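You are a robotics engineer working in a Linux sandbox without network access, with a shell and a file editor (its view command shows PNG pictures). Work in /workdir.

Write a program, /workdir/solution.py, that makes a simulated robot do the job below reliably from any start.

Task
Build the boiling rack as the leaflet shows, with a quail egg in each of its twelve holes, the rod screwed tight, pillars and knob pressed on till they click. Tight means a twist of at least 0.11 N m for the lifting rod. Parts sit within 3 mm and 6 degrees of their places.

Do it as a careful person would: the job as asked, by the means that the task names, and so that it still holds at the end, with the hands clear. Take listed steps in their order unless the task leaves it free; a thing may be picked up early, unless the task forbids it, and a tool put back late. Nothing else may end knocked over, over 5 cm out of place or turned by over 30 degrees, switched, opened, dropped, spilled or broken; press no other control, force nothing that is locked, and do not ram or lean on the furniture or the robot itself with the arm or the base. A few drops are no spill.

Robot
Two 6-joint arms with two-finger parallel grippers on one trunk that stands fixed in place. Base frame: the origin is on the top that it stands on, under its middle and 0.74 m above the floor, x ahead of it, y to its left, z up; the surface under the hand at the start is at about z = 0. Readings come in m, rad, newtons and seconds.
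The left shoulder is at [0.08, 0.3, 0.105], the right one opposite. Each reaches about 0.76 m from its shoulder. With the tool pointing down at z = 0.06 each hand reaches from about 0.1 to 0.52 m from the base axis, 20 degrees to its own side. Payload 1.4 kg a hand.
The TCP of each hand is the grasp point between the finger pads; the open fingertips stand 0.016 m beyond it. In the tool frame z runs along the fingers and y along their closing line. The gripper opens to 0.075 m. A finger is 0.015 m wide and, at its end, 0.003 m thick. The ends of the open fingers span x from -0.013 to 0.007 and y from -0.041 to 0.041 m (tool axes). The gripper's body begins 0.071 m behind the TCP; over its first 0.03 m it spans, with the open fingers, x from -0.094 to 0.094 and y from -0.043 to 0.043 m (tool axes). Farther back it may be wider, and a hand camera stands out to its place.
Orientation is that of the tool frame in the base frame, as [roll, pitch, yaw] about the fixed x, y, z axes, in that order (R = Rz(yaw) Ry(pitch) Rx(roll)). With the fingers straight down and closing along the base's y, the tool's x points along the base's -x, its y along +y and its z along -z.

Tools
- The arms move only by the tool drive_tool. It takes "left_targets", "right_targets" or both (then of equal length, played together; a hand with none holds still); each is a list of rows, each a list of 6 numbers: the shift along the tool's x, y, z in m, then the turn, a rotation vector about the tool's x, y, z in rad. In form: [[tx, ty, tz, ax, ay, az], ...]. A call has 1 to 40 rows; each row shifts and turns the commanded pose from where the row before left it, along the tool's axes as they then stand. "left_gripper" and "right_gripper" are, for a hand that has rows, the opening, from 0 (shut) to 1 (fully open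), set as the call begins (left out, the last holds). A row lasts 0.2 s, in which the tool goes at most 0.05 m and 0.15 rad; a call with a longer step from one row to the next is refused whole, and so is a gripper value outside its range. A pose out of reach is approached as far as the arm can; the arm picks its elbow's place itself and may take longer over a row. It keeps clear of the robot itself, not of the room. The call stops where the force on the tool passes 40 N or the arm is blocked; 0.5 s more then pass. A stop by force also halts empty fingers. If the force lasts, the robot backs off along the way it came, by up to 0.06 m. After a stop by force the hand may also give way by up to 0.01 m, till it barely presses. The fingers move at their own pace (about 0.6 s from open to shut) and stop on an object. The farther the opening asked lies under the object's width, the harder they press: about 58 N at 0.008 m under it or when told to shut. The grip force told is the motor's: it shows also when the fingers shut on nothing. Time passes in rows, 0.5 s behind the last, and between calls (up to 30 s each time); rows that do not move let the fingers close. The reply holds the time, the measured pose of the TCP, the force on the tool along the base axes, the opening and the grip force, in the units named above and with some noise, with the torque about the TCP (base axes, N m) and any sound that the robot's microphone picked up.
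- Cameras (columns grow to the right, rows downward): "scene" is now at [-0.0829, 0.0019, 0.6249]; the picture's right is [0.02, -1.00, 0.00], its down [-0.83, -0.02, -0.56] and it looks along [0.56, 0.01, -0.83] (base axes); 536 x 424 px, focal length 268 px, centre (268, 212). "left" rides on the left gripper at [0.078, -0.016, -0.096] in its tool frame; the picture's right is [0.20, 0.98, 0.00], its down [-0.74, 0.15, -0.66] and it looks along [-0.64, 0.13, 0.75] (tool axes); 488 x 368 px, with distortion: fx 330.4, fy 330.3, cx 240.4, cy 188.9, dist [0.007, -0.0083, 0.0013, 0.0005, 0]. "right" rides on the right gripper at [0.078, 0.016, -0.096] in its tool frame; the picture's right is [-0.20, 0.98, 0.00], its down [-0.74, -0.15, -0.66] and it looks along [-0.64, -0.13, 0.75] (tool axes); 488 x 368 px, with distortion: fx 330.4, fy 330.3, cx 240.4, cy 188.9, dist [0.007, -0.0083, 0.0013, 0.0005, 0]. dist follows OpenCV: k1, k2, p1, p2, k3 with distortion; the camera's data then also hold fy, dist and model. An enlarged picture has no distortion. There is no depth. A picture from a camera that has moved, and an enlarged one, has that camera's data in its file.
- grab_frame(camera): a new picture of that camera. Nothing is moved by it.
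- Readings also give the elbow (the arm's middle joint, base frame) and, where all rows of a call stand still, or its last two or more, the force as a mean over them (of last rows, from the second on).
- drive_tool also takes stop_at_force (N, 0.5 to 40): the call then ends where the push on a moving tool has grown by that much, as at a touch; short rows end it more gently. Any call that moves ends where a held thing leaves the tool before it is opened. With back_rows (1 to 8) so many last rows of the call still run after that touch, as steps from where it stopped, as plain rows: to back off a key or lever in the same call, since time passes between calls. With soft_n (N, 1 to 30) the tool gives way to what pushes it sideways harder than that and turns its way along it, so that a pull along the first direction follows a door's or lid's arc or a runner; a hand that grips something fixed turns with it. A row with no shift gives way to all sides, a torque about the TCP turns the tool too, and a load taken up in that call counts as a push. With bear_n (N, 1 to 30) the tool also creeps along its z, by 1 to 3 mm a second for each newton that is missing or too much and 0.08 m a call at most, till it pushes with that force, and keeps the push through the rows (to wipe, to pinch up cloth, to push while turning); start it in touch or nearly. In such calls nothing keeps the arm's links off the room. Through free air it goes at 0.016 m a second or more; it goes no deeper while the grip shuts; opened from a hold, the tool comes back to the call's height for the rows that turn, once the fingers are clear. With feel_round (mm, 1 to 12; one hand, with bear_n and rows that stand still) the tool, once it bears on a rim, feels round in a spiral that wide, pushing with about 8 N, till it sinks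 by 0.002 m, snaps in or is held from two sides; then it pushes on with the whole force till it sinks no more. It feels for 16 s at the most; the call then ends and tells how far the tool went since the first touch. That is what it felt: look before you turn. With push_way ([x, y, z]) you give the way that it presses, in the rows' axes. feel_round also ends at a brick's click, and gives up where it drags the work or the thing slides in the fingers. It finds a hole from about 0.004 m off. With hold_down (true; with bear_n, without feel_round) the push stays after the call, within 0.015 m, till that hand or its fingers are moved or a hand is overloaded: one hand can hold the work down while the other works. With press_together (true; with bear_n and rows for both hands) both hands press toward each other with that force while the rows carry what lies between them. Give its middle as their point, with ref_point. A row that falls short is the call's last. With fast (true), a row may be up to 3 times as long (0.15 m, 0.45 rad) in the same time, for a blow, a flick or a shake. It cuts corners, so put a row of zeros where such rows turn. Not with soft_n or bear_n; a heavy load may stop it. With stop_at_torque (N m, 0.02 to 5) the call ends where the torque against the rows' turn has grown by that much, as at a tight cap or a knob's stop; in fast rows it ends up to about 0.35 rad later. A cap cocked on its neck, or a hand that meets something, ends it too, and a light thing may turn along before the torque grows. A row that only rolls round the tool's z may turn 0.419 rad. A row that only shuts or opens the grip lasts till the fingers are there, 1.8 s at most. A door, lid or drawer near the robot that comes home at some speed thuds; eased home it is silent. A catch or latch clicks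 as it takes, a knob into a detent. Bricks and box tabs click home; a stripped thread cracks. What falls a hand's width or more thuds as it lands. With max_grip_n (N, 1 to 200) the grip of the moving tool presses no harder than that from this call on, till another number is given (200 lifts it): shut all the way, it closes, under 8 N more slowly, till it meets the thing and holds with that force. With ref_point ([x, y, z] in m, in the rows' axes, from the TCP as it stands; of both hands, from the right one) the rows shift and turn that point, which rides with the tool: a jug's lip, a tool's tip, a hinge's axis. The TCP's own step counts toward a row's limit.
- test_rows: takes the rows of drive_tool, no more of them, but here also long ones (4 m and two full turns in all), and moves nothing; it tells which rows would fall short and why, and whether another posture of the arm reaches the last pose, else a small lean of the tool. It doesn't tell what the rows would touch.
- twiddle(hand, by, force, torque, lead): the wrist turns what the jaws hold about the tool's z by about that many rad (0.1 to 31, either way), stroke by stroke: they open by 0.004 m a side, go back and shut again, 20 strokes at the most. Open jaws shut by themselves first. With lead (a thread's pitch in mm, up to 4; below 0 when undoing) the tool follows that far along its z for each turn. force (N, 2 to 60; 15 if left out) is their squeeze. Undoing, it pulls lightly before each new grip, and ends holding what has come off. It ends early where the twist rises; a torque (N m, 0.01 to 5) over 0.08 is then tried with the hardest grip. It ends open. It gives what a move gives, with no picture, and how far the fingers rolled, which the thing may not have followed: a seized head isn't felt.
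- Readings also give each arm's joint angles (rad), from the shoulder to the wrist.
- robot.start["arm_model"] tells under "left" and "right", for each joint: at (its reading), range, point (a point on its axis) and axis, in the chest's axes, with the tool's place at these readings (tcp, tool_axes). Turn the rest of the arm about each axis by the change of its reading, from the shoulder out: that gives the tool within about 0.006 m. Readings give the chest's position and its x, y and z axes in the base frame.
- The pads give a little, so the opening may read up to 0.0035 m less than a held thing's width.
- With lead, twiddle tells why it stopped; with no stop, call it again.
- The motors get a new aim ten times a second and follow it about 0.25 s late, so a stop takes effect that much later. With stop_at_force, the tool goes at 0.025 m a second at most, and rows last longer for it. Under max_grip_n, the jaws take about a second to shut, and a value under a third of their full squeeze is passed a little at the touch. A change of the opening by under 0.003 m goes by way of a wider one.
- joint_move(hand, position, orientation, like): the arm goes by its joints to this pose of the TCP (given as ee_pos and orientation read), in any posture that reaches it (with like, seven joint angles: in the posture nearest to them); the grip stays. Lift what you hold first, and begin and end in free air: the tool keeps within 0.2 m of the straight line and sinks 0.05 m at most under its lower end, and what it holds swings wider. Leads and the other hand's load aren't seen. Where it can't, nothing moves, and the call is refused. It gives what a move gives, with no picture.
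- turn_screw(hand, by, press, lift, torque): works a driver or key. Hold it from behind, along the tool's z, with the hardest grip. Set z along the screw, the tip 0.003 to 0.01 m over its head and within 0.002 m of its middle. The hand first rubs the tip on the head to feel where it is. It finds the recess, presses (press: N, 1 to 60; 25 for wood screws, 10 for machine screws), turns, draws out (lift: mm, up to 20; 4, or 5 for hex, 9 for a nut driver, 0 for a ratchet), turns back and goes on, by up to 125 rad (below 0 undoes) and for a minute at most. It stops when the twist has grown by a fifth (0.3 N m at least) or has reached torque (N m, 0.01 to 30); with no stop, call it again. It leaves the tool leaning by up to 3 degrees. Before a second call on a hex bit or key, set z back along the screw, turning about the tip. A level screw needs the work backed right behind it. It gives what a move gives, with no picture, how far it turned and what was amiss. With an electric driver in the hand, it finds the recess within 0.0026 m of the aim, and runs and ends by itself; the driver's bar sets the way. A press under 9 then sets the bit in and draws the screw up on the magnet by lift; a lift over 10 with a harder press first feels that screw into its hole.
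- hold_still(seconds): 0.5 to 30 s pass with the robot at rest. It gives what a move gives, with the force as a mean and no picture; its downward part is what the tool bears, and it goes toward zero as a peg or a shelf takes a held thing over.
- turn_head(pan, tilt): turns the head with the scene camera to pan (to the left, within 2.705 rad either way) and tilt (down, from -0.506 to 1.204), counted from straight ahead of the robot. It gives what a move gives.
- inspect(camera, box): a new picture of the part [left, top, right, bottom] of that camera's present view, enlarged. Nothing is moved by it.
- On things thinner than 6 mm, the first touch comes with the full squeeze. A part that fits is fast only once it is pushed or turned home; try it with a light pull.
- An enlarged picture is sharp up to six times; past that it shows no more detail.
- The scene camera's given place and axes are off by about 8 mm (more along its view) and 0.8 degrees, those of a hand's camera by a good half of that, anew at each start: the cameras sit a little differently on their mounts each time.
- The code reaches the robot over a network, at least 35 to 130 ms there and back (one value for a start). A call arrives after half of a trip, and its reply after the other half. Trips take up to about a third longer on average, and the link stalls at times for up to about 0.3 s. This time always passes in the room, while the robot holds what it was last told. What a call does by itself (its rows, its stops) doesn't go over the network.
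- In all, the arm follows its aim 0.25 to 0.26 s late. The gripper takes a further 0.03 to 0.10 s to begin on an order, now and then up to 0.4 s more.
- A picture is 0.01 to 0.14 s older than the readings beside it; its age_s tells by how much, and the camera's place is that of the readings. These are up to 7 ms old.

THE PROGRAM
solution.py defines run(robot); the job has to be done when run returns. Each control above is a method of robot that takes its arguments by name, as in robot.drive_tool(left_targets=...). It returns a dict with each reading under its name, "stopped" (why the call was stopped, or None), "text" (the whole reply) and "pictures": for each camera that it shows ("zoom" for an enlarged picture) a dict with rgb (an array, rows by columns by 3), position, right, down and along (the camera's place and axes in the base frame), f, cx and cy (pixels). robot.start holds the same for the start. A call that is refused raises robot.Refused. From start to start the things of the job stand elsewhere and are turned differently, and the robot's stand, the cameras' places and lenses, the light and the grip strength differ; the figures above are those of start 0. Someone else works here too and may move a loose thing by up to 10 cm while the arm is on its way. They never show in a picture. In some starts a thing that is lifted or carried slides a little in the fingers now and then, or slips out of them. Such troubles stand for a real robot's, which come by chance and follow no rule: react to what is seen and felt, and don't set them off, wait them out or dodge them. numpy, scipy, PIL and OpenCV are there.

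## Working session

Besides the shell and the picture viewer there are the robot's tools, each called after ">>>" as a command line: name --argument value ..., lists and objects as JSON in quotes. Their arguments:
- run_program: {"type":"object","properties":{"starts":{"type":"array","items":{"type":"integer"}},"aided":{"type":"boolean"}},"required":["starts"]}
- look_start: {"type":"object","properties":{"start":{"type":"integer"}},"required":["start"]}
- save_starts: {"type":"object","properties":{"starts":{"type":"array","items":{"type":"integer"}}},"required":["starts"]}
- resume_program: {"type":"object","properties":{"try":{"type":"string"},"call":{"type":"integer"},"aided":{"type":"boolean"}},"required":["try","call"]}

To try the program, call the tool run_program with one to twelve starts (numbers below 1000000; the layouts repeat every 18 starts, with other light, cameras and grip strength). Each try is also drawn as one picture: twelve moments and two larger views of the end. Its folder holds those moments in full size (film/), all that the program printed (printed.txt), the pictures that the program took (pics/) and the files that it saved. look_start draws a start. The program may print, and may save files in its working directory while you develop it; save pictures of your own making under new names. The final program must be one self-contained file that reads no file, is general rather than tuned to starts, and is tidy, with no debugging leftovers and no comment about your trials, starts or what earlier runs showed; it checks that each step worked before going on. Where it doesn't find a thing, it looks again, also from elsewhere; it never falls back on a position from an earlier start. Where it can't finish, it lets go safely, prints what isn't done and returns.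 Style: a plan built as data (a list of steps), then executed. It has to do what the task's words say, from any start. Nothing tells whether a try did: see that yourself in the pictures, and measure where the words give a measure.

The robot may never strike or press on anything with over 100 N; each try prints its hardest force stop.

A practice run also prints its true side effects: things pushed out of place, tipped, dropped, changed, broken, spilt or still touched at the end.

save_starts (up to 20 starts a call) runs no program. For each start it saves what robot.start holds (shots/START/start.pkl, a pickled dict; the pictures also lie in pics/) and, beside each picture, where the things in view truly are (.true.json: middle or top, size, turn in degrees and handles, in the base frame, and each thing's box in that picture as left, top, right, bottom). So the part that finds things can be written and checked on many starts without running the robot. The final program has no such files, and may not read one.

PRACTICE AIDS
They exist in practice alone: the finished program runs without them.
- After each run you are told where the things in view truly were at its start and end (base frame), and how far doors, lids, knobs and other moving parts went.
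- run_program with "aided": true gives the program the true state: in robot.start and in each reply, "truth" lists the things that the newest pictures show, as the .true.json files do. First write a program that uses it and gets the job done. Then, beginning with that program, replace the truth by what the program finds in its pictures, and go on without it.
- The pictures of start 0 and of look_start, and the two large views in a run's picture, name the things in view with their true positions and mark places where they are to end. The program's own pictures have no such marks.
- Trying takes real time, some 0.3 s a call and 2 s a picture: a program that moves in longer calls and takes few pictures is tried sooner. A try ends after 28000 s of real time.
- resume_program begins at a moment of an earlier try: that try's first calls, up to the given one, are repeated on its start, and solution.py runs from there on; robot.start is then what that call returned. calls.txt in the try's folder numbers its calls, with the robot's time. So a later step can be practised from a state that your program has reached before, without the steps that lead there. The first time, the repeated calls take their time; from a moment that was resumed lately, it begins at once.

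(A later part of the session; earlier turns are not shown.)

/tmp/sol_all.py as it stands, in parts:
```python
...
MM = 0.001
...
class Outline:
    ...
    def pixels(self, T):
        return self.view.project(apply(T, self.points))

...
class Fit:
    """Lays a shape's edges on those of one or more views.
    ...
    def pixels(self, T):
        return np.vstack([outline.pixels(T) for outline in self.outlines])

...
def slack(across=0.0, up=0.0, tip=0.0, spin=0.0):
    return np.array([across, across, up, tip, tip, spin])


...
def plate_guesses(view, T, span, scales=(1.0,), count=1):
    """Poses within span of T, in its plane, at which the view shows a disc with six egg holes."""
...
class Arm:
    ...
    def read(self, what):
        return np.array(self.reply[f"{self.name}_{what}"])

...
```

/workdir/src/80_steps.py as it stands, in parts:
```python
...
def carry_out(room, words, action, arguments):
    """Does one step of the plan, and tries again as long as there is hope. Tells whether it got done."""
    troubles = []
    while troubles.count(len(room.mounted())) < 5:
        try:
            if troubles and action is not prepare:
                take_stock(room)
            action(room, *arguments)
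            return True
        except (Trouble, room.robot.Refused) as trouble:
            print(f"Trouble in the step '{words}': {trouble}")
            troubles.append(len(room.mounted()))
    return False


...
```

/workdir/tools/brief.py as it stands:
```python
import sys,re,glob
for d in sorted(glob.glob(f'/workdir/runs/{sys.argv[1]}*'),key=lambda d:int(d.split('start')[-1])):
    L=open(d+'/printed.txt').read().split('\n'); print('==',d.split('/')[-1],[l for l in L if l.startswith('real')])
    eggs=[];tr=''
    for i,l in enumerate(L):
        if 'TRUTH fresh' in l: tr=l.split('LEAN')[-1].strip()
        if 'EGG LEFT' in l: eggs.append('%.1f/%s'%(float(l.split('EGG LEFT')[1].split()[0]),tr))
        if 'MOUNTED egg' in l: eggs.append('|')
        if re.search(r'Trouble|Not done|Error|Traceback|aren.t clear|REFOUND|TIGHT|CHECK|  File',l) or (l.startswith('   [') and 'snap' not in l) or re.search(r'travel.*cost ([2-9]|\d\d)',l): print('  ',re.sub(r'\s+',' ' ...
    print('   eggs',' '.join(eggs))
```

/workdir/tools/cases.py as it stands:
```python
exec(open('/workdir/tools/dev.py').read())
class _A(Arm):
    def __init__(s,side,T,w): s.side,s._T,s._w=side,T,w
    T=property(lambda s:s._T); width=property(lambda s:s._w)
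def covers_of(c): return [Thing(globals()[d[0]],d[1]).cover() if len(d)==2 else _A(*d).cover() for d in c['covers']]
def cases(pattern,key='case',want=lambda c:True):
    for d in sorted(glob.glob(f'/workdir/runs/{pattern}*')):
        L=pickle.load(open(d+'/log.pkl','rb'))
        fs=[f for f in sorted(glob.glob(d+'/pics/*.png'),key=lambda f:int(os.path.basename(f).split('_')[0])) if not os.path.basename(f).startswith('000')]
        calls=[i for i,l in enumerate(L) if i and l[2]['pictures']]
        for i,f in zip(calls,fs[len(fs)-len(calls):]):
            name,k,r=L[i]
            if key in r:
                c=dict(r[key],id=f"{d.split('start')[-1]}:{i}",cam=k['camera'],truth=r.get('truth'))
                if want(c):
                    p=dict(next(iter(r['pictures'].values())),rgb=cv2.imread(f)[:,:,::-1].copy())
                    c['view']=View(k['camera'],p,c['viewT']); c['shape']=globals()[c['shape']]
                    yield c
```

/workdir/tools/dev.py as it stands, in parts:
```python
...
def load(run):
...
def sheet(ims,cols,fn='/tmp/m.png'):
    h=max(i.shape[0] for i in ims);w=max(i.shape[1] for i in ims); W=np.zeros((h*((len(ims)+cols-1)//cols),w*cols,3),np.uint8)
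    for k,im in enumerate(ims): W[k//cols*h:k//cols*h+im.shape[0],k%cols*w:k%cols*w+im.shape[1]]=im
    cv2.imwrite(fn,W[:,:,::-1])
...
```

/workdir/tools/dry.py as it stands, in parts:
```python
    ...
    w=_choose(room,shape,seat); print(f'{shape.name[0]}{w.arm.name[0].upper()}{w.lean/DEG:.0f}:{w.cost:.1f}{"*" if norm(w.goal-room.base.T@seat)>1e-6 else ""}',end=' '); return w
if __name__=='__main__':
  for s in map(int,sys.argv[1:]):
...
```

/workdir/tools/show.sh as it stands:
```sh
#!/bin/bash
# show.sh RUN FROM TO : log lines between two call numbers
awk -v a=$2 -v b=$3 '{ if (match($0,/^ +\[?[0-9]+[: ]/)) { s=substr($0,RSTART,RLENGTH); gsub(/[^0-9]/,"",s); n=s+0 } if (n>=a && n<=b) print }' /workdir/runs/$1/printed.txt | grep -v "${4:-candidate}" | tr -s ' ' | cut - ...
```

```bash
cd /workdir; python3 tools/brief.py 021 130 | grep -v "Not done\|REFOUND\|torque grew" | uniq -c | sed 's/Trouble in the step//' | cut -c1-170
```

```text
      1 == 021_start38 ['real 2312 cpu 219 calls 784']
      1     580: TIGHT [ 0.41 -1.61 0. ] ['snap']
      1     'press the knob onto the rod': the rack isn't where it was
      1    eggs 3.7/3 | 1.1/2 | 1.7/4 | 0.6/0 | 1.8/1 | 2.0/1 | 0.9/2 | 0.5/0 | 0.6/0 | 0.9/0 | 3.9/3 1.4/0 | 1.2/1 |
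      1 == 021_start39 ['real 2710 cpu 273 calls 967']
      1     'look the table over': the head camera doesn't find the base
      1     736: TIGHT [ 0.38 -0.24 0. ] ['snap']
      2     'stand six eggs in the upper tier': the rack isn't where it was
      1    eggs 0.9/0 | 1.1/1 | 0.6/0 | 5.5/7 0.5/1 | 0.6/0 | 4.0/3 0.5/3 | 0.9/0 | 2.2/3 | 2.2/3 | 2.1/1 | 0.3/0 | 1.3/1 |
      1 == 021_start40 ['real 905 cpu 89 calls 271']
      1     'press the three pillars onto the base': the pillar doesn't go into its place
      4     'press the three pillars onto the base': the head camera doesn't find the base
      1    The hands aren't clear: the pillar isn't where it should be
      1    eggs 
      1 == 021_start44 ['real 3316 cpu 403 calls 1112']
      1     'lay the upper tier on the pillars': the upper tier isn't where it should be
      1     'set the rod through the hub': the rod isn't where it should be
      1     649: TIGHT [0.36 0.1 0. ] ['snap']
      2     'stand six eggs in the upper tier': the egg doesn't go into its place
      1     'stand six eggs in the upper tier': the egg can't be lined up
      1     'stand six eggs in the upper tier': the egg doesn't go into its place
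      1     'stand six eggs in the upper tier': the egg can't be lined up
      1    eggs 1.6/4 | 1.3/0 | 1.2/0 | 1.0/1 | 1.2/0 | 4.3/3 1.7/3 | 0.7/1 |
      1 == 021_start46 ['real 2500 cpu 267 calls 859']
      1     'stand six eggs in the base': the rack isn't where it was
      1     'lay the upper tier on the pillars': the upper tier isn't where it should be
      1     635: TIGHT [-0.47 -0.94 0. ] ['snap']
      1     'stand six eggs in the upper tier': the rack isn't where it was
      1     [819 drive_tool] left hand out of reach, approached as far as the arm can: row 3 (row 3: the arm would meet the other arm; short 
      1     'press the knob onto the rod': the left arm was stopped on its way
      1     [821 drive_tool] left hand out of reach, approached as far as the arm can: row 1 (row 1: the arm would meet the other arm; short 
      1    eggs 1.5/2 | 0.3/1 | 0.9/0 | 0.5/0 | 1.3/2 | 0.5/1 | 1.0/0 | 0.2/0 | 0.7/3 | 0.6/0 | 1.9/3 | 3.6/3 |
      1 == 021_start47 ['real 2364 cpu 216 calls 774']
      1     569: TIGHT [-0.34 -1.43 0. ] ['snap']
      1    eggs 1.9/2 | 0.5/0 | 1.8/1 | 1.3/3 | 2.1/1 | 1.5/1 | 0.5/3 | 3.7/3 | 1.4/3 | 2.5/3 | 4.3/1 3.7/3 | 1.1/3 |
      1 == 021_start48 ['real 3245 cpu 293 calls 1177']
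      1     'set the rod through the hub': the rod can't be lined up
      1     603: TIGHT [ 0.69 -0.8 0. ] ['snap']
      2     'stand six eggs in the upper tier': the egg doesn't go into its place
      2     'stand six eggs in the upper tier': the egg can't be lined up
      1     'stand six eggs in the upper tier': the egg doesn't go into its place
      1    eggs 1.6/0 | 2.1/3 | 0.2/1 | 0.1/4 | 1.6/1 | 1.5/1 | 2.3/3 | 2.8/3 | 2.7/4 | 0.5/1 | 1.9/2 |
      1 == 021_start50 ['real 2606 cpu 311 calls 933']
      1     'set the rod through the hub': the rod can't be lined up
      1     749: TIGHT [0.72 0.09 0. ] ['snap']
      1     'stand six eggs in the upper tier': the fingers can't be centred on the egg
      4     'stand six eggs in the upper tier': the rack isn't where it was
      1    eggs 2.1/3 | 0.9/0 | 0.7/1 | 0.7/1 | 0.4/0 | 2.8/1 |
      1 == 021_start51 ['real 2569 cpu 227 calls 849']
      1     611: TIGHT [-0.58 0.17 0. ] ['snap']
      1    eggs 1.2/3 | 3.6/3 | 0.6/0 | 0.1/1 | 1.2/0 | 0.3/1 | 0.8/1 | 0.7/1 | 1.1/0 | 2.0/3 | 3.1/3 | 0.3/1 |
      1 == 021_start52 ['real 1503 cpu 260 calls 442']
      1     'press the three pillars onto the base': the pillar isn't where it should be
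      4     'press the three pillars onto the base': the rack isn't where it was
      1    eggs 
      1 == 021_start53 ['real 2428 cpu 256 calls 864']
      2     'press the three pillars onto the base': the pillar isn't where it should be
      1     684: TIGHT [-0.29 -0. 0. ] ['snap']
      1    eggs 0.9/1 | 1.0/3 | 5.0/7 1.9/3 | 1.3/0 | 2.1/1 | 2.2/1 | 1.0/1 | 1.3/0 | 1.1/1 | 0.6/1 | 0.6/0 | 1.6/0 |
      1 == 021_start55 ['real 3070 cpu 393 calls 1061']
      1     [249 drive_tool] the left forearm leant on something, up to 5 N
      1     [250 drive_tool] the left forearm leant on something, up to 5 N
      1     [251 drive_tool] the left forearm leant on something, up to 5 N
      1     'lay the upper tier on the pillars': the upper tier isn't where it should be
      1     'lay the upper tier on the pillars': the upper tier can't be lined up
      1     884: TIGHT [ 0.34 -0.23 0. ] ['snap']
      1    eggs 0.9/1 | 0.3/0 | 0.8/1 | 1.1/0 | 0.0/2 | 2.4/3 | 2.1/2 | 1.2/0 | 0.8/1 | 0.3/1 | 0.5/1 | 1.5/3 |
```

```bash
cd /workdir && tools/show.sh 021_start40 150 262 "candidate\|sight\|pick error" 140 | sed 's/see pillar share/SP/' | cut -c1-130 | head -60
```

```text
 150: line up [-2.22 -2.12] air 15.389 turn [-0.46 -0.25 0. ]
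 152: line up [-1.93 0.21] air 2.502 turn [ 0.16 -0.25 0. ]
 154: line up [-0.65 0.87] air 0.724 turn [ 0.36 -0.45 0. ]
 156: line up [0.13 1.5 ] air 0.855 turn [ 0.48 -0.57 0. ]
 158: line up [-1.79 -1.13] air 6.328 turn [-0.07 -0.2 0. ]
 160: line up [-1.36 -0.77] air 2.88 turn [ 0.04 -0.3 0. ]
 162: line up [1.3 2.54] air -0.084 turn [ 0.55 -0.6 0. ]
 164: line up [-0.47 0.29] air 7.259 turn [ 0.12 -0.28 0. ]
 166: line up [-0.62 0.15] air 4.201 turn [ 0.08 -0.22 0. ]
 168: set in [-0.66 -0. -4.6 ] turn [ 0.08 -0.23 0. ] lag 1.327 slop 4.761
 169: press [0.6 0.7 0.7] 3.126
 [170 drive_tool] heard: snap
 170: press [2.1 1.9 3.1] 4.796
 172: PRESSED [-0.83 -0.48 1.03] [ 0.81 -2.26 0. ]
 174: SP 0.661 265 agree 0.439 off [-0.33 -0.06 0.69 -0. -0. 0. ] pinch [-0.12 0.29 12.43]
 175: TRUTH rack pillar [0.312, 0.016, 0.043] yaw -133.0 tilt 0 [0.015, 0.071] 
 175: LEFT pillar [-0.24 -0.19 0.99] None
 176: MOUNTED pillar None
 176: plan pillar [ 0.59 -0.35 0.03] 3.056 right [330. 24.] [ 0.33 -0.1 0.01]
 178: SP 0.464 116 agree 0.362 off [-4.72 -1.34 -9.37 -0. 0. -0. ] pinch [30.11 -4.47 70.29]
 180: SP 0.49 199 agree 0.153 off [ 2.72 -0.45 -0.01 0. -0. 0. ] pinch [-3.09 1.13 13.38]
 182: SP 0.472 193 agree 0.191 off [ 0.43 0.71 5.11 -0. 0. -0. ] pinch [-0.87 0.54 10.84]
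 183: gripped 12.7 58.4
 185: SP 0.528 160 agree 0.292 off [-0.07 -0.06 -2.48 1.14 0.64 0. ] pinch [-0.89 0.14 12.96]
 187: SP 0.583 176 agree 0.35 off [ 0.09 0.02 -0.08 -0.04 0.09 0. ] pinch [-0.99 0.11 13.09]
 188: line up [-0.09 0.03] air 11.848 turn [ 0.46 -0.35 0. ]
 190: line up [-0.18 0.37] air 2.843 turn [-0.07 -0.18 0. ]
 [191 drive_tool] heard: snap
 192: set in [ -0.72 -0.36 -11.74] turn [-0.5 0.16 0. ] lag 7.631 slop 4.689
 194: set in [ -0.91 -0.51 -11.74] turn [-0.79 0.53 0. ] lag 9.822 slop 4.703
 196: set in [ -1.37 -0.78 -11.78] turn [-0.97 0.77 0. ] lag 11.833 slop 4.717
 199: SP 0.505 159 agree 0.294 off [-1.51 -0.92 0.45 -0.54 0.2 -0. ] pinch [ 0.15 0.32 12.03]
 200: line up [-0.11 -0.02] air 2.104 turn [-0.76 0.88 0. ]
 202: set in [ -0.28 -0.01 -12.19] turn [-0.66 1.24 0. ] lag 6.657 slop 4.733
 204: set in [ -0.48 -0.13 -12.18] turn [-0.83 1.6 0. ] lag 9.105 slop 4.75
 206: set in [ -0.6 -0.21 -12.19] turn [-0.97 1.79 0. ] lag 10.981 slop 4.749
 209: SP 0.506 158 agree 0.294 off [-0.7 -0.28 0.15 -0.34 0.83 -0. ] pinch [ 0.26 0.35 11.79]
 210: line up [-0.03 -0.01] air 2.168 turn [-0.87 1.09 0. ]
 212: set in [ -0.08 0.08 -12.27] turn [-0.58 1.25 0. ] lag 6.132 slop 4.739
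 214: set in [ -0.24 -0.02 -12.27] turn [-0.84 1.56 0. ] lag 7.933 slop 4.747
 216: set in [ -0.44 -0.15 -12.26] turn [-1.06 1.86 0. ] lag 10.369 slop 4.765
 219: SP 0.605 190 agree 0.318 off [ 0.73 0.11 -1.54 -0.62 0.13 -0. ] pinch [ 0.14 0.37 13.59]
 220: line up [-1.27 -0.37] air 0.483 turn [-0.69 1.83 0. ]
 222: line up [-0.7 -0.29] air 0.618 turn [-0.44 0.85 0. ]
 224: set in [ 0.02 0.43 -10.73] turn [ 0.9 -0.34 0. ] lag 4.038 slop 4.649
 226: set in [ 0.08 0.45 -10.75] turn [ 0.91 -0.41 0. ] lag 6.113 slop 4.641
 228: set in [ 0.05 0.43 -10.72] turn [ 0.87 -0.36 0. ] lag 8.734 slop 4.65
 231: SP 0.517 156 agree 0.317 off [0.16 0.46 1.22 0.7 0.37 0. ] pinch [-0.69 0.18 12.64]
 232: line up [-0.17 -0.03] air 1.877 turn [ 0.04 -0.73 0. ]
 234: set in [ -0.43 -0.23 -11.95] turn [-0.25 -0.17 0. ] lag 6.151 slop 4.663
 236: set in [ -0.64 -0.34 -11.91] turn [-0.5 0.14 0. ] lag 8.418 slop 4.673
 238: set in [ -0.75 -0.42 -11.92] turn [-0.64 0.27 0. ] lag 10.645 slop 4.683
 241: SP 0.516 161 agree 0.305 off [-1.11 -0.63 0.5 -0.39 0.43 -0. ] pinch [-0.1 0.28 11.78]
Trouble in the step 'press the three pillars onto the base': the pillar doesn't go into its place
 249: REFOUND base [0. 0. 0. 0. 0. 0.]
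Trouble in the step 'press the three pillars onto the base': the head camera doesn't find the base
 257: REFOUND base [0. 0. 0. 0. 0. 0.]
Trouble in the step 'press the three pillars onto the base': the head camera doesn't find the base
```

```bash
cd /workdir && python3 tools/pic.py 3 0.9 021 40:178 40:180 40:182 40:185 40:187 40:209
```

```text
(no output)
```

View /tmp/m.png

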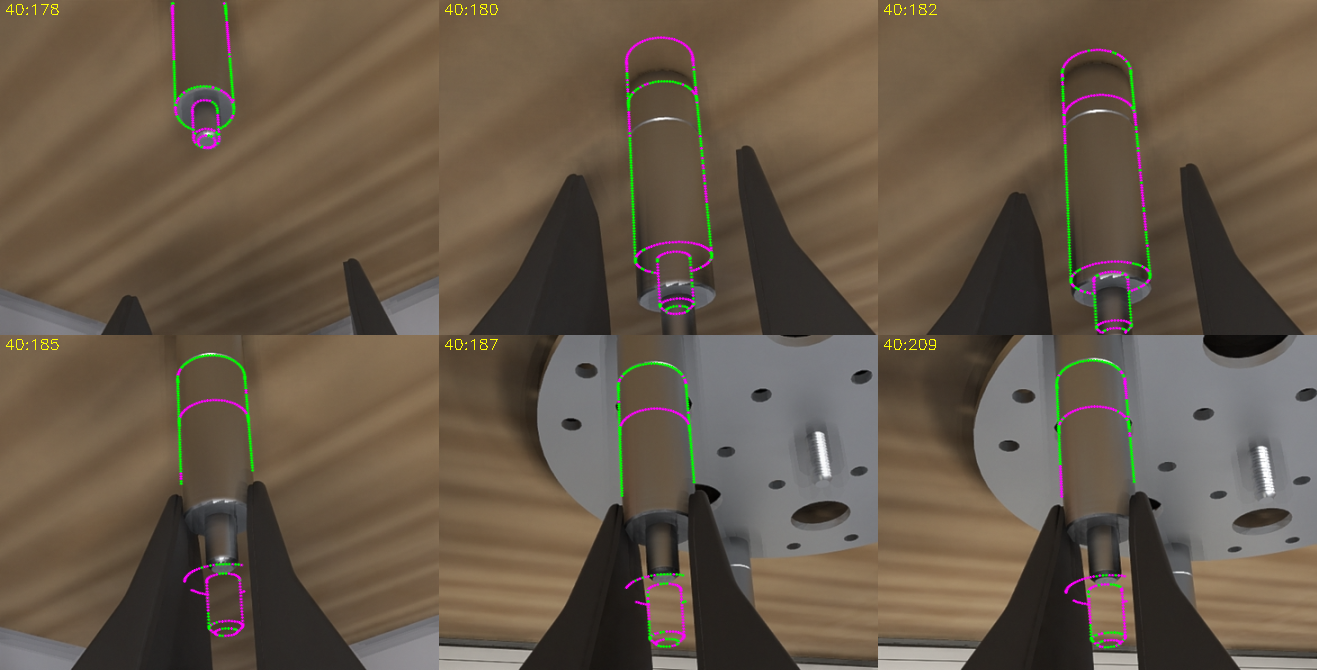

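```bash
cd /workdir && grep -n "Trouble" runs/021_start44/printed.txt | cut -c1-20 | tr '\n' ' '; tools/show.sh 021_start44 675 740 "candidate\|sight\|pick error\|speck" 140 | sed 's/see egg share/SE/' | cut -c1-120 | head -40
```

```text
296:Trouble in the s 347:Trouble in the s 563:Trouble in the s 619:Trouble in the s 649:Trouble in the s 699:Trouble in the s 729:Trouble in the s  675: set in [-0.84 0.09 1.09] turn [0.27 0.41 0. ] lag 4.304 slop 4.861
 677: SE 0.826 138 agree 0.578 off [-1.47 0.17 1.45 -0. -0. 0. ] pinch [1.72 0.5 8.27]
 677: TRUTH fresh quail egg [0.255, 0.021, 0.073] yaw -27.0 tilt 91 [0.056, 0.091] LEAN 1
 677: EGG LEFT 0.685 None
 678: MOUNTED egg None
 678: plan egg [ 0.25 -0.2 0.02] 2.423 right [15. 18.] [ 0.2 -0. 0.06]
 680: SE 1.0 136 agree 0.672 off [-2.22 -2.19 -0.51 -0. -0. 0. ] pinch [21.89 -1.32 56.79]
 682: SE 0.448 52 agree 0.277 off [ 0.35 1.24 -2.47 0. -0. -0. ] pinch [ 0.07 0.87 10.73]
 684: SE 0.398 47 agree 0.315 off [-0.38 -0.15 0.94 0. -0. -0. ] pinch [-0.3 0.51 8.49]
 685: gripped 26.3 11.2
 687: SE 0.658 96 agree 0.517 off [ 1.88 0.31 1.23 0. 0. -0. ] pinch [-3.11 0.43 8.23]
 689: SE 0.767 112 agree 0.511 off [-0.05 -0.14 0.17 -0. -0. 0. ] pinch [-3.04 0.49 7.98]
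 690: line up [1.08 3.9 ] air 22.041 turn [-0.32 0.64 0. ]
 692: line up [ 0.11 -1.01] air 5.231 turn [-0.12 0.02 0. ]
 694: line up [0.81 0.7 ] air 0.886 turn [ 0.14 -0.07 0. ]
 696: set in [ 0.8 0.7 -1.81] turn [ 0.01 -0.29 0. ] lag 6.542 slop 4.693
 698: set in [ 0.8 0.66 -1.78] turn [-0.12 -0.46 0. ] lag 8.522 slop 4.693
 700: set in [ 0.82 0.65 -1.75] turn [-0.16 -0.58 0. ] lag 11.021 slop 4.694
 703: SE 0.701 101 agree 0.553 off [-0.25 -0.49 0.33 -0. -0. -0. ] pinch [-2.44 0.7 7.33]
 704: line up [2.08 3.03] air 3.713 turn [ 0.53 -1.38 0. ]
 706: line up [0.71 0.85] air 4.779 turn [ 0.3 -1.25 0. ]
 708: line up [0.24 0. ] air 4.201 turn [ 0.31 -1.25 0. ]
 710: set in [-0.27 -0.26 -2. ] turn [-0.07 -1.14 0. ] lag 6.459 slop 4.72
 712: set in [-0.25 -0.28 -2.03] turn [-0.44 -1.1 0. ] lag 8.746 slop 4.735
 714: set in [-0.23 -0.26 -2.05] turn [-0.5 -1.2 0. ] lag 11.283 slop 4.745
 717: SE 0.793 115 agree 0.509 off [ 0.25 0.43 -0.31 -0. -0. 0. ] pinch [-2.86 0.51 7.81]
 718: line up [-0.52 0.83] air 4.509 turn [-0.64 -0.73 0. ]
 720: set in [-1.08 -0.71 -1.95] turn [-1.45 -0.42 0. ] lag 6.376 slop 4.779
 722: set in [-1.11 -0.82 -1.99] turn [-2. -0.19 0. ] lag 8.674 slop 4.801
 724: set in [-1.13 -0.8 -2.05] turn [-2.26 -0.05 0. ] lag 11.532 slop 4.823
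 727: SE 0.841 122 agree 0.517 off [-0.01 0.03 -0.01 -0. -0. -0. ] pinch [-2.81 0.53 7.74]
 728: line up [-0.57 0.41] air 5.321 turn [-2.81 0.12 0. ]
 730: line up [-2.38 1.69] air 4.704 turn [0.05 0.14 0. ]
 732: line up [-0.27 -0.68] air 5.459 turn [0.08 0.16 0. ]
 734: line up [-0.26 -0.72] air 4.026 turn [0.02 0.21 0. ]
 736: set in [-0.62 -0.79 -2.07] turn [0.07 0.3 0. ] lag 6.943 slop 4.719
 738: set in [-0.67 -0.82 -2.13] turn [-0.39 0.53 0. ] lag 9.803 slop 4.753
 740: set in [-0.71 -0.87 -2.18] turn [-0.4 0.92 0. ] lag 11.932 slop 4.752
```

```bash
cd /workdir && tools/show.sh 021_start48 725 790 "candidate\|sight\|pick error\|speck\|line up" 140 | sed 's/see egg share/SE/' | cut -c1-120 | grep -A22 "plan egg" | tail -22; python3 tools/pic.py 3 0.9 021 44:682 44:684 44:687 44:689 44:700 44:727
```

```text
 736: plan egg [0.21 0.15 0.02] 2.637 left [285. 24.] [0.35 0.07 0.06]
 736: travel right option 16 cost 1.038
 739: SE 0.83 117 agree 0.505 off [-2.55 -1.2 2.31 0. -0. 0. ] pinch [18.14 -5.91 48.22]
 741: SE 0.817 103 agree 0.552 off [-0.23 -0.75 -0.55 -0. 0. 0. ] pinch [-0.84 -0.33 8.45]
 742: gripped 26.2 5.9
 744: SE 0.674 95 agree 0.518 off [ 1.32 -2.12 -0.53 0. -0. -0. ] pinch [-2.9 0.21 9.95]
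 746: SE 0.811 116 agree 0.517 off [-0.82 0.3 0.59 -0. -0. 0. ] pinch [-1.18 -0.27 7.98]
 751: set in [-0.41 0.71 -1.57] turn [-0.21 0.24 0. ] lag 7.024 slop 5.04
 753: set in [-0.43 0.73 -1.66] turn [ 0.25 0.59 -0. ] lag 9.025 slop 5.061
 755: set in [-0.47 0.77 -1.7 ] turn [ 0.58 0.74 -0. ] lag 11.562 slop 5.074
 758: SE 0.7 98 agree 0.486 off [ 0.76 -0.19 -0.29 -0. -0. -0. ] pinch [-1.62 -0.09 8.37]
 761: set in [-1.93 1.16 -1.56] turn [ 1.06 2.31 -0. ] lag 6.65 slop 5.135
 763: set in [-1.98 1.2 -1.63] turn [ 1.52 2.85 -0. ] lag 9.277 slop 5.16
 765: set in [-2.06 1.23 -1.67] turn [ 1.91 3.37 -0. ] lag 11.513 slop 5.187
 768: SE 0.767 102 agree 0.523 off [-0.24 0.05 0.09 -0. 0. -0. ] pinch [-1.5 -0.16 8.24]
 773: set in [-1.25 0.96 -1.47] turn [ 0.37 0.39 -0. ] lag 7.014 slop 5.047
 775: set in [-1.33 0.97 -1.5 ] turn [ 0.74 0.82 -0. ] lag 9.408 slop 5.069
 777: set in [-1.37 1. -1.5 ] turn [ 0.96 1.23 -0. ] lag 11.849 slop 5.084
 780: SE 0.826 119 agree 0.511 off [ 0.18 -0.03 -0.1 -0. -0. -0. ] pinch [-1.68 -0.05 8.46]
 787: set in [-1.34 1.11 -1.42] turn [ 0.43 0.76 -0. ] lag 6.174 slop 5.066
 789: set in [-1.38 1.17 -1.5 ] turn [ 0.81 1.39 -0. ] lag 8.845 slop 5.097
```

View /tmp/m.png

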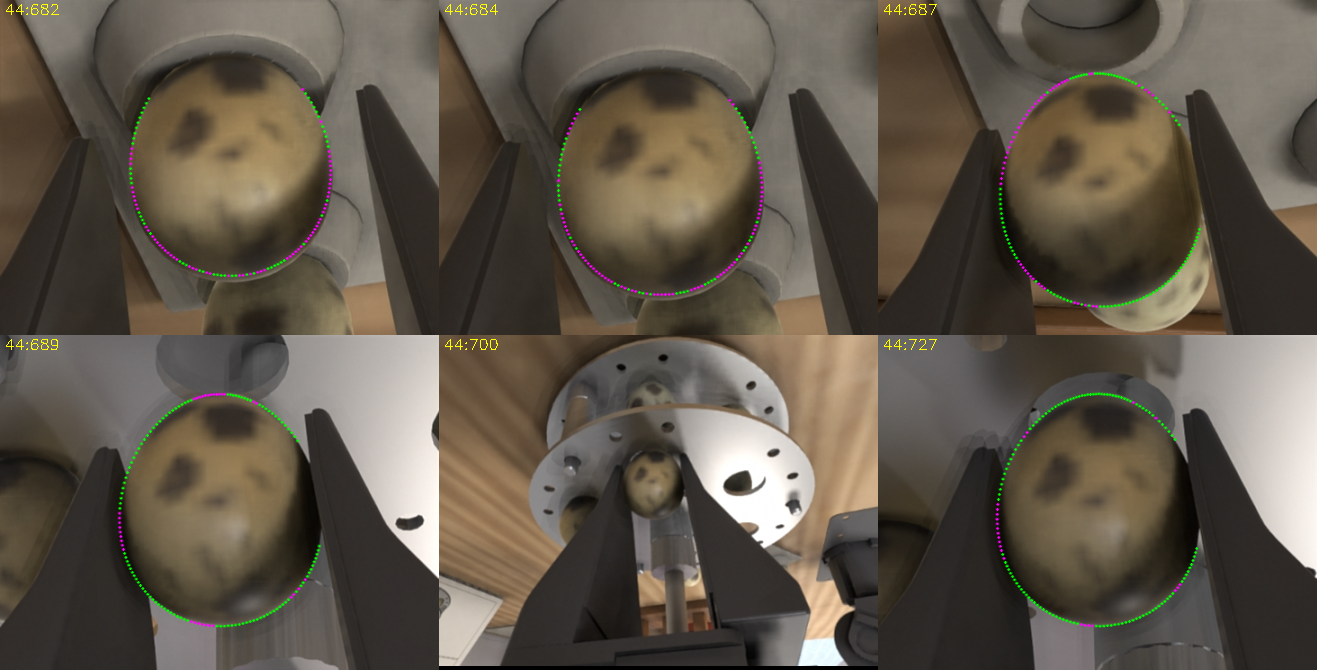

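```bash
cd /workdir && export OMP_NUM_THREADS=1 && cat > tools/seatstats.py <<'E'
import sys,glob,pickle,re,numpy as np
from scipy.spatial.transform import Rotation
rows=[]
num=lambda s:[float(x) for x in re.findall(r'-?\d+\.?\d*',s)]
for d in sorted(glob.glob(f'/workdir/runs/{sys.argv[1]}*')):
    L=pickle.load(open(d+'/log.pkl','rb')); pinch=None; seen=set(); lines=open(d+'/printed.txt').read().split('\n'); n=0
    for l in lines:
        if ' see ' in l and 'pinch' in l: pinch=num(l.split('pinch')[1]); egg='see egg' in l
        if 'MOUNTED' in l: n=0
        if 'set in' in l and egg:
            n+=1
            if n>1: continue
            c=int(l.split(':')[0]); s=num(l.split('set in')[1]); r=L[c-1][2]
            h='left' if r['left_finger_force']>3 else 'right'
            R=Rotation.from_euler('xyz',r[h+'_orientation']).as_matrix(); p=np.array(r[h+'_ee_pos'])
            ts=[t for t in L[c][2]['truth'] if 'fresh' in t['name']]
            t=min(ts,key=lambda t:np.linalg.norm(t['centre']-p)) if ts else None
            rows.append((d[-2:],c,np.degrees(np.arcsin(-R[2,0])),s[2],pinch,t and t['centre'][2],t and t['foot_top_z']))
rows.sort(key=lambda r:r[3])
for r in rows[:12]+rows[-5:]: print(r[0],r[1],'lean %.0f'%-r[2],'dz',r[3],r[4:])
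print(np.percentile([r[3] for r in rows],[5,25,50,75,95]))
E
python3 tools/seatstats.py 021
```

```text
50 227 lean -25 dz -2.33 ([-0.33, 0.6, 8.68], 0.026, [0.009, 0.043])
44 696 lean -18 dz -1.81 ([-3.04, 0.49, 7.98], 0.075, [0.056, 0.093])
48 751 lean -21 dz -1.57 ([-1.18, -0.27, 7.98], 0.075, [0.057, 0.092])
51 660 lean 8 dz -1.39 ([1.68, 0.38, 8.79], 0.075, [0.057, 0.092])
39 382 lean -13 dz -1.21 ([-0.65, 0.4, 8.18], 0.025, [0.008, 0.043])
55 1022 lean -15 dz -1.19 ([-2.22, 0.38, 8.75], 0.074, [0.056, 0.091])
48 733 lean 16 dz -1.01 ([1.15, 0.58, 8.91], 0.074, [0.057, 0.092])
39 760 lean 0 dz -0.85 ([1.52, -0.58, 10.7], 0.074, [0.057, 0.091])
38 216 lean -11 dz -0.65 ([0.62, 0.28, 8.39], 0.025, [0.007, 0.042])
53 366 lean 2 dz -0.59 ([-1.0, 0.29, 8.04], 0.025, [0.008, 0.042])
51 237 lean -0 dz -0.57 ([-0.0, 0.56, 10.05], 0.025, [0.008, 0.042])
50 251 lean -19 dz -0.55 ([0.3, -0.5, 8.03], 0.024, [0.007, 0.042])
46 659 lean -7 dz 0.79 ([-0.16, 0.25, 10.51], 0.073, [0.056, 0.09])
55 963 lean -6 dz 0.84 ([-0.16, 0.21, 10.98], 0.073, [0.055, 0.091])
39 343 lean -1 dz 0.88 ([-0.98, -0.39, 9.26], 0.024, [0.007, 0.041])
44 675 lean -2 dz 1.09 ([1.18, 0.01, 10.42], 0.073, [0.055, 0.091])
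53 325 lean -10 dz 1.21 ([-1.89, 0.15, 10.96], 0.024, [0.007, 0.041])
[-1.109  -0.13    0.13    0.385   0.7565]
```

```bash
cd /workdir && for s in 38 39 46 50 52; do echo == $s; grep -B2 "Trouble.*rack isn" runs/021_start$s/printed.txt | grep -v "^--\|Trouble" | tr -s ' ' | cut -c1-125 | head -6; done
```

```text
== 38
 750: see knob share 0.757 368 agree 0.492 off [-0.47 -0.15 0.1 -0.95 0.41 0. ] pinch [0.26 0.45 5.07]
 752: see knob share 0.771 374 agree 0.539 off [ 0.09 -0.04 -0.04 -0.12 -0.09 0. ] pinch [0.23 0.4 5.12]
== 39
 838: speckles 0.764 0.848
 839: sight upper tier share 0.248 35 [ 1.47 3.81 1.69 1.96 -0.28 -0.63]
 894: sight upper tier share 0.773 68 [-0.85 0.65 -1.22 -0.34 0.41 0.09]
 894: line up [ 0.27 -0.86] air 3.291 turn [-0.01 -0.13 0. ]
== 46
 321: line up [-0.82 0.42] air 3.874 turn [0.42 0.55 0. ]
 323: sight base share 0.722 57 [ 0.31 -0.18 0.36 -0.15 0.11 -0.05]
 767: line up [-3.84 2.13] air 22.816 turn [-0.61 -0.01 0. ]
 769: sight upper tier share 0.686 59 [ 0.87 1.71 0.8 -0.41 0.3 0.25]
== 50
 826: line up [-2.6 7.16] air 23.132 turn [-0.53 0.35 0. ]
 828: sight upper tier share 0.223 51 [ 0.91 2.08 -1.73 -1.11 -1.48 1.77]
 860: line up [0.86 2.56] air 4.21 turn [ 0.15 -0.02 0. ]
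 862: sight upper tier share 0.202 53 [ 0.46 0.59 -1.43 -1.2 -1.42 1.64]
 891: speckles 1.31 0.685
 892: sight upper tier share 0.081 25 [ 1.14 -2.68 1.61 -0.76 -0.77 1.58]
== 52
 277: line up [ 0.11 -1.62] air -0.816 turn [-0.54 -0.34 0. ]
 279: sight base share 0.497 183 [-0.37 -0.46 1.16 0.07 -0.15 -0.4 ]
 331: line up [-0.1 0.39] air 3.03 turn [-0.54 -0.21 0. ]
 333: sight base share 0.488 198 [-1.26 1.01 0.49 0.2 -0.01 0.09]
 383: set in [ -2.16 3.68 -10.5 ] turn [ 0.55 -0.6 0. ] lag 6.965 slop 5.228
 385: sight base share 0.451 184 [ 0.14 -0.07 1.19 0.05 -0.04 0.17]
```

```bash
cd /workdir && export OMP_NUM_THREADS=1 && cat > tools/plates.py <<'E'
# plates.py RUN S:CALL ... : plate fits drawn
exec(open('/workdir/tools/cases.py').read())
def platefit(c):
    view,covers,guess,shape=c['view'],covers_of(c),c['T'],c['shape']
    if c['rough']:
        guess = plate_guesses(view, guess, 0.07, (0.9, 0.95, 1, 1.05, 1.1))[0]
        guess = Fit([view], shape, guess, slack(0.03, 0.03, 0.12, 0.12), covers, 6 * MM).T
    guess = Fit([view], shape, guess, slack(0.01, 0.01, 0.03, 0.03), covers, 5 * MM).T
    return Fit([view], shape, guess, slack(0.01, 0.01, 0.03, 0.03), covers, 1.5 * MM)
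def drawn(c,fit,s=0.9):
    im=cv2.resize(c['view'].rgb,None,fx=s,fy=s,interpolation=cv2.INTER_AREA if s<1 else cv2.INTER_CUBIC)
    for p,ok in zip(fit.pixels(fit.T),fit.matched): cv2.circle(im,tuple(np.round(((p+.5)*s-.5)*8).astype(int)),6,(0,255,0) if ok else (255,0,255),-1,cv2.LINE_AA,3)
    cv2.putText(im,c['id'],(4,14),0,0.5,(255,255,0),1); return im
if __name__=='__main__' and len(sys.argv)>2:
    ims=[]
    for a in sys.argv[2:]:
        for c in cases(f"{sys.argv[1]}_start{a.split(':')[0]}",'plate',lambda c:c['id']==a):
            f=platefit(c); print(a,'%.2f'%f.share,f.count); ims.append(drawn(c,f))
    sheet(ims,3)
E
python3 tools/plates.py 021 38:753 39:839 46:323 46:769 50:828 50:892 52:279 52:385 50:826
```

```text
38:753 0.91 53
39:839 0.25 35
46:323 0.72 57
46:769 0.69 59
50:828 0.22 51
50:892 0.08 25
52:279 0.50 183
52:385 0.45 184
50:826 0.96 296
```

View /tmp/m.png

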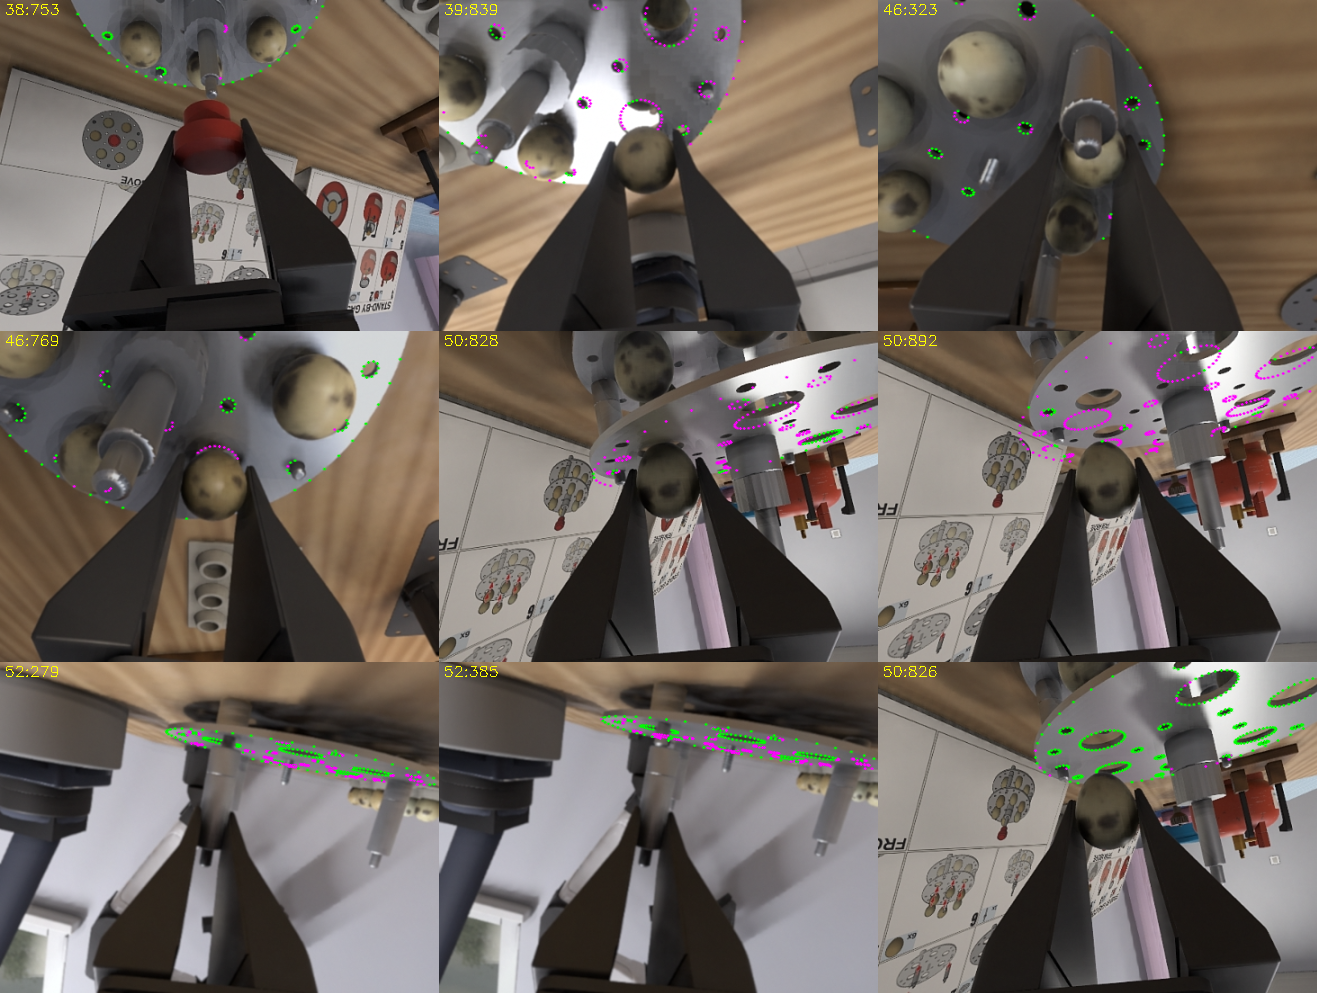

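```bash
cd /workdir && tools/show.sh 021_start52 170 290 "candidate\|pick error\|speck" 140 | sed 's/see pillar share/SP/' | cut -c1-125 | grep -A60 MOUNTED | tail -42
```

```text
(no output)
```

```bash
cd /workdir && tools/show.sh 021_start52 150 290 "candidate\|pick error\|speck\|sight\|set in" 140 | sed 's/see pillar share/SP/' | cut -c1-125 | grep -v "line up" | head -50; tools/show.sh 021_start52 255 280 "candidate\|pick error\|speck" 140 | grep "line up"
```

```text
 161: press [-0.2 -1. 0.1] 3.134
 [162 drive_tool] heard: snap
 162: press [-0.7 -0.4 4.2] 5.628
 164: PRESSED [-0.3 -0.65 0.85] [ 4.3 -1.02 0. ]
 166: SP 0.782 315 agree 0.513 off [-0.58 -0.67 0.21 0. 0. -0. ] pinch [ 0.79 0.92 12.53]
 167: TRUTH rack pillar [0.136, -0.047, 0.043] yaw 56.0 tilt 0 [0.015, 0.071] 
 167: LEFT pillar [-0.22 -0.43 0.67] None
 168: MOUNTED pillar None
 168: plan pillar [ 0.41 -0.03 0.01] inf
 168: plan pillar [ 0.41 -0.03 0.01] inf
 168: plan pillar [ 0.41 -0.03 0.01] 2.308 right [ 0. 105.] [ 0.28 -0.08 0.01]
 170: SP 0.707 248 agree 0.428 off [-1.84 -1.96 -3.36 -0. 0. 0.2 ] pinch [11.41 -4.09 60.3 ]
 172: SP 0.736 285 agree 0.502 off [ 0.08 -0.32 1.06 -0. 0. -0.21] pinch [ 1.25 -2.4 14.94]
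 174: SP 0.742 287 agree 0.515 off [ 0. -0.38 -0.62 -0. 0. 0.01] pinch [ 1.18 -2.28 12.83]
 176: SP 0.747 289 agree 0.504 off [-0.02 0.27 -0.03 0. -0. 0.06] pinch [ 1.02 -1.17 12.9 ]
 178: SP 0.722 278 agree 0.509 off [ 0.34 0.28 0.56 0. -0. -0.01] pinch [ 1.04 -1.14 12.95]
 179: gripped 12.5 53.5
 181: SP 0.736 215 agree 0.4 off [-0.52 -1.05 -0.46 -0.08 0.8 -0.17] pinch [ 0.63 0.46 12.98]
 183: SP 0.711 207 agree 0.352 off [ 0.39 0.1 -0.35 0.07 -0.09 0.14] pinch [ 0.35 0.38 13.35]
 186: plan pillar [ 0.3 -0.06 0.01] 4.544 left [ 0. 62.] [0.13 0.07 0.01]
 189: SP 0.522 155 agree 0.222 off [ -3.42 -10.45 -7.19 -0. 0. -0.24] pinch [-17.56 -10.15 68.48]
 191: SP 0.327 121 agree 0.193 off [-0.69 -2.22 -0.97 -0. 0. 2.18] pinch [-1.6 -0.99 24.46]
Trouble in the step 'press the three pillars onto the base': the pillar isn't where it should be
 199: REFOUND base [ 1.13 -0.14 0. 0. 0. -0.13]
 203: REFOUND upper tier [-0.03 -0.02 0. 0. 0. 0. ]
 249: plan pillar [ 0.29 -0.07 0.01] 5.285 left [ 0. 62.] [0.13 0.07 0.01]
 249: plan pillar [ 0.29 -0.07 0.01] 5.511 right [180. -48.] [ 0.17 -0.12 0. ]
 249: plan pillar [ 0.17 -0.12 0.03] 1.259 right [60. 0.] [0.13 0.07 0.01]
 249: plan pillar [ 0.29 -0.07 0.01] 1.557 right [180. -90.] [0.35 0. 0.01]
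 251: SP 0.765 234 agree 0.432 off [-0.45 0.21 2.32 0. -0. 0.24] pinch [-22.95 -3.03 55.37]
 253: SP 0.764 301 agree 0.492 off [-0.27 -0.29 0.66 -0. 0. -0.1 ] pinch [-2.44 0.9 13.64]
 255: SP 0.746 294 agree 0.485 off [ 0.05 -0.3 0.01 -0. 0. -0. ] pinch [-2.41 0.83 13.56]
 257: SP 0.749 295 agree 0.495 off [ 0.08 0.18 -0.28 -0. 0. 0.01] pinch [-2.43 0.76 13.65]
 259: SP 0.759 299 agree 0.507 off [-0.15 -0.51 0.37 -0. 0. -0.03] pinch [-2.47 0.73 13.69]
 261: SP 0.787 310 agree 0.516 off [-0.18 0.15 0.26 -0. 0. -0.04] pinch [-3. 0.56 13.48]
 263: SP 0.733 288 agree 0.511 off [-0.15 -0.23 -0.02 -0. 0. -0.02] pinch [-2.44 -0.64 13.71]
 265: SP 0.733 288 agree 0.523 off [ 0.01 0.04 0.03 -0. 0. 0.05] pinch [-2.4 -0.63 13.7 ]
 267: SP 0.753 296 agree 0.512 off [-0.61 0.1 -0.23 -0. 0. -0.06] pinch [-2.43 -0.62 13.77]
 269: SP 0.738 290 agree 0.51 off [-0.03 -0.72 -0.11 -0. 0. -0.09] pinch [-2.42 -0.62 13.8 ]
 270: gripped 12.5 53.9
 272: SP 0.622 183 agree 0.371 off [-1.05 1.82 0.15 0.61 -0.74 0.13] pinch [-2.29 -0.56 14.27]
 274: SP 0.757 221 agree 0.388 off [ 0.18 0.61 0.04 1.13 -0.34 -0. ] pinch [-2.35 -0.57 14.34]
Trouble in the step 'press the three pillars onto the base': the rack isn't where it was
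 287: REFOUND base [0.18 0.34 0. 0. 0. 0.04]
 275: line up [-0.24 -1.98] air 7.132 turn [-1.6 0.25 0. ]
 277: line up [ 0.11 -1.62] air -0.816 turn [-0.54 -0.34 0. ]
```

```bash
cd /workdir && for s in 48 50 55; do echo == $s; grep -B70 -m1 "Trouble.*\(rod\|tier\) can't be lined" runs/021_start$s/printed.txt | grep "line up" | tail -20 | tr -s ' ' | sed 's/line up//; s/turn//' | awk '{printf "%s;", $0}' | cut -c1-1100; echo; done;  echo == 44; grep -B70 -m1 "Trouble.*egg can't be lined" runs/021_start44/printed.txt | grep "line up" | tail -12 | tr -s ' ' | sed 's/line up//; s/turn//' | awk '{printf "%s;", $0}'
```

```text
== 48
 363:  [4.87 1.31] air 4.963  [ 0.59 -0.68 0. ]; 365:  [2.37 4.14] air -0.715  [ 1. -0.77 0. ]; 367:  [2.3 4.17] air -0.715  [ 0.94 -0.75 0. ]; 369:  [2.29 4.15] air -0.704  [ 0.95 -0.76 0. ]; 371:  [2.46 3.91] air -0.765  [ 0.91 -0.75 0. ]; 373:  [2.48 3.91] air -0.749  [ 0.9 -0.79 0. ]; 375:  [2.97 3.4 ] air -0.769  [ 0.92 -0.77 0. ]; 377:  [3.03 3.33] air -0.729  [ 0.94 -0.74 0. ]; 379:  [3.03 3.26] air -0.736  [ 0.94 -0.74 0. ]; 381:  [3.07 3.24] air -0.702  [ 0.91 -0.71 0. ]; 383:  [3.1 3.25] air -0.689  [ 0.88 -0.71 0. ]; 385:  [3.07 3.19] air -0.688  [ 0.9 -0.74 0. ]; 387:  [2.83 2.93] air -0.396  [ 0.85 -0.69 0. ]; 389:  [2.82 2.91] air -0.298  [ 0.82 -0.75 0. ]; 391:  [2.81 2.82] air -0.262  [ 0.83 -0.73 0. ]; 393:  [2.81 2.74] air -0.215  [ 0.84 -0.72 0. ]; 395:  [2.78 2.7 ] air -0.233  [ 0.81 -0.66 0. ]; 397:  [2.82 2.62] air -0.166  [ 0.86 -0.66 0. ]; 399:  [2.82 2.6 ] air -0.091  [ 0.86 -0.68 0. ]; 401:  [2.82 2.56] air -0.114  [ 0.85 -0.66 0. ];

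== 50
 408:  [5.01 3. ] air 6.834  [ 0.7 -0.71 0. ]; 410:  [3.62 1.94] air -0.391  [ 0.68 -0.54 0. ]; 412:  [4.07 2.51] air -0.196  [ 0.7 -0.7 0. ]; 414:  [4.06 2.55] air -0.194  [ 0.7 -0.72 0. ]; 416:  [4.11 2.58] air -0.175  [ 0.73 -0.69 0. ]; 418:  [4.07 2.59] air -0.183  [ 0.72 -0.7 0. ]; 420:  [4.01 2.58] air -0.174  [ 0.72 -0.73 0. ]; 422:  [3.96 2.6 ] air -0.19  [ 0.66 -0.71 0. ]; 424:  [3.51 2.18] air 0.764  [ 0.65 -0.7 0. ]; 426:  [3.48 2.2 ] air 0.752  [ 0.63 -0.7 0. ]; 428:  [3.48 2.2 ] air 0.732  [ 0.66 -0.72 0. ]; 430:  [3.46 2.25] air 0.698  [ 0.63 -0.72 0. ]; 432:  [3.49 2.26] air 0.637  [ 0.64 -0.68 0. ]; 434:  [3.48 2.33] air 0.56  [ 0.63 -0.67 0. ]; 436:  [3.49 2.37] air 0.533  [ 0.61 -0.68 0. ]; 438:  [3.8 2.59] air 0.122  [ 0.68 -0.68 0. ]; 440:  [3.72 2.7 ] air 0.087  [ 0.66 -0.68 0. ]; 442:  [3.69 2.66] air 0.099  [ 0.71 -0.67 0. ]; 444:  [3.69 2.65] air 0.118  [ 0.75 -0.66 0. ]; 446:  [3.59 2.69] air 0.104  [ 0.71 -0.67 0. ];

== 55
 511:  [ 5.6 -4.64] air -0.114  [ 0.27 0.15 -5.88]; 514:  [ 4.41 -3.99] air -0.321  [-0.84 -0.46 -0.51]; 517:  [ 4.34 -3.83] air -0.446  [-0.84 -0.5 -0.47]; 520:  [ 4.28 -3.78] air -0.49  [-0.82 -0.53 -0.43]; 523:  [ 4.31 -3.76] air -0.422  [-0.81 -0.52 -0.42]; 526:  [ 4.31 -3.76] air -0.377  [-0.81 -0.52 -0.38]; 529:  [ 4.29 -3.74] air -0.358  [-0.82 -0.51 -0.39]; 532:  [ 4.24 -3.72] air -0.398  [-0.81 -0.52 -0.38]; 535:  [ 4.12 -3.7 ] air -0.512  [-0.88 -0.57 -0.37]; 538:  [ 3.78 -3.27] air -0.467  [-0.98 -0.65 -0.37]; 541:  [ 3.72 -3.29] air -0.499  [-0.99 -0.67 -0.33]; 544:  [ 3.61 -3.25] air -0.616  [-1.01 -0.67 -0.29]; 547:  [ 3.68 -3.25] air -0.508  [-1. -0.68 -0.34]; 550:  [ 2.7 -2.33] air -0.716  [-1.07 -0.71 -0.27]; 553:  [ 2.68 -2.35] air -0.735  [-1.08 -0.7 -0.3 ]; 556:  [ 2.61 -2.38] air -0.757  [-1.08 -0.69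 -0.2 ]; 559:  [ 2.51 -2.37] air -0.814  [-1.07 -0.68 -0.2 ]; 562:  [ 2.57 -2.39] air -0.763  [-1.08 -0.69 -0.2 ]; 565:  [ 2.53 -2.39] air -0.784  [-1.09 -0.7 -0.19]; 568:  [ 2.5 -2.38] air -0.811  [-1.1 -0.7 -0.21];

== 44
 912:  [-1.04 -2.29] air 8.631  [-0.74 0.41 0. ]; 914:  [-1.06 -2.27] air 8.618  [-0.74 0.42 0. ]; 916:  [-1.06 -2.24] air 8.612  [-0.74 0.42 0. ]; 918:  [-1.06 -2.25] air 8.591  [-0.73 0.41 0. ]; 920:  [-1.08 -2.19] air 8.554  [-0.75 0.42 0. ]; 922:  [-1.09 -2.18] air 8.486  [-0.75 0.43 0. ]; 924:  [-1.09 -2.14] air 8.482  [-0.73 0.41 0. ]; 926:  [-1.12 -2.07] air 8.453  [-0.74 0.4 0. ]; 928:  [-1.12 -2.04] air 8.418  [-0.71 0.37 0. ]; 930:  [-2.8 -2.13] air 8.786  [-1.57 0.8 0. ]; 932:  [-0.76 1.57] air 5.808  [-0.44 0.12 0. ]; 934:  [-0.26 -0.87] air 5.523  [-0.77 0.11 0. ];
```

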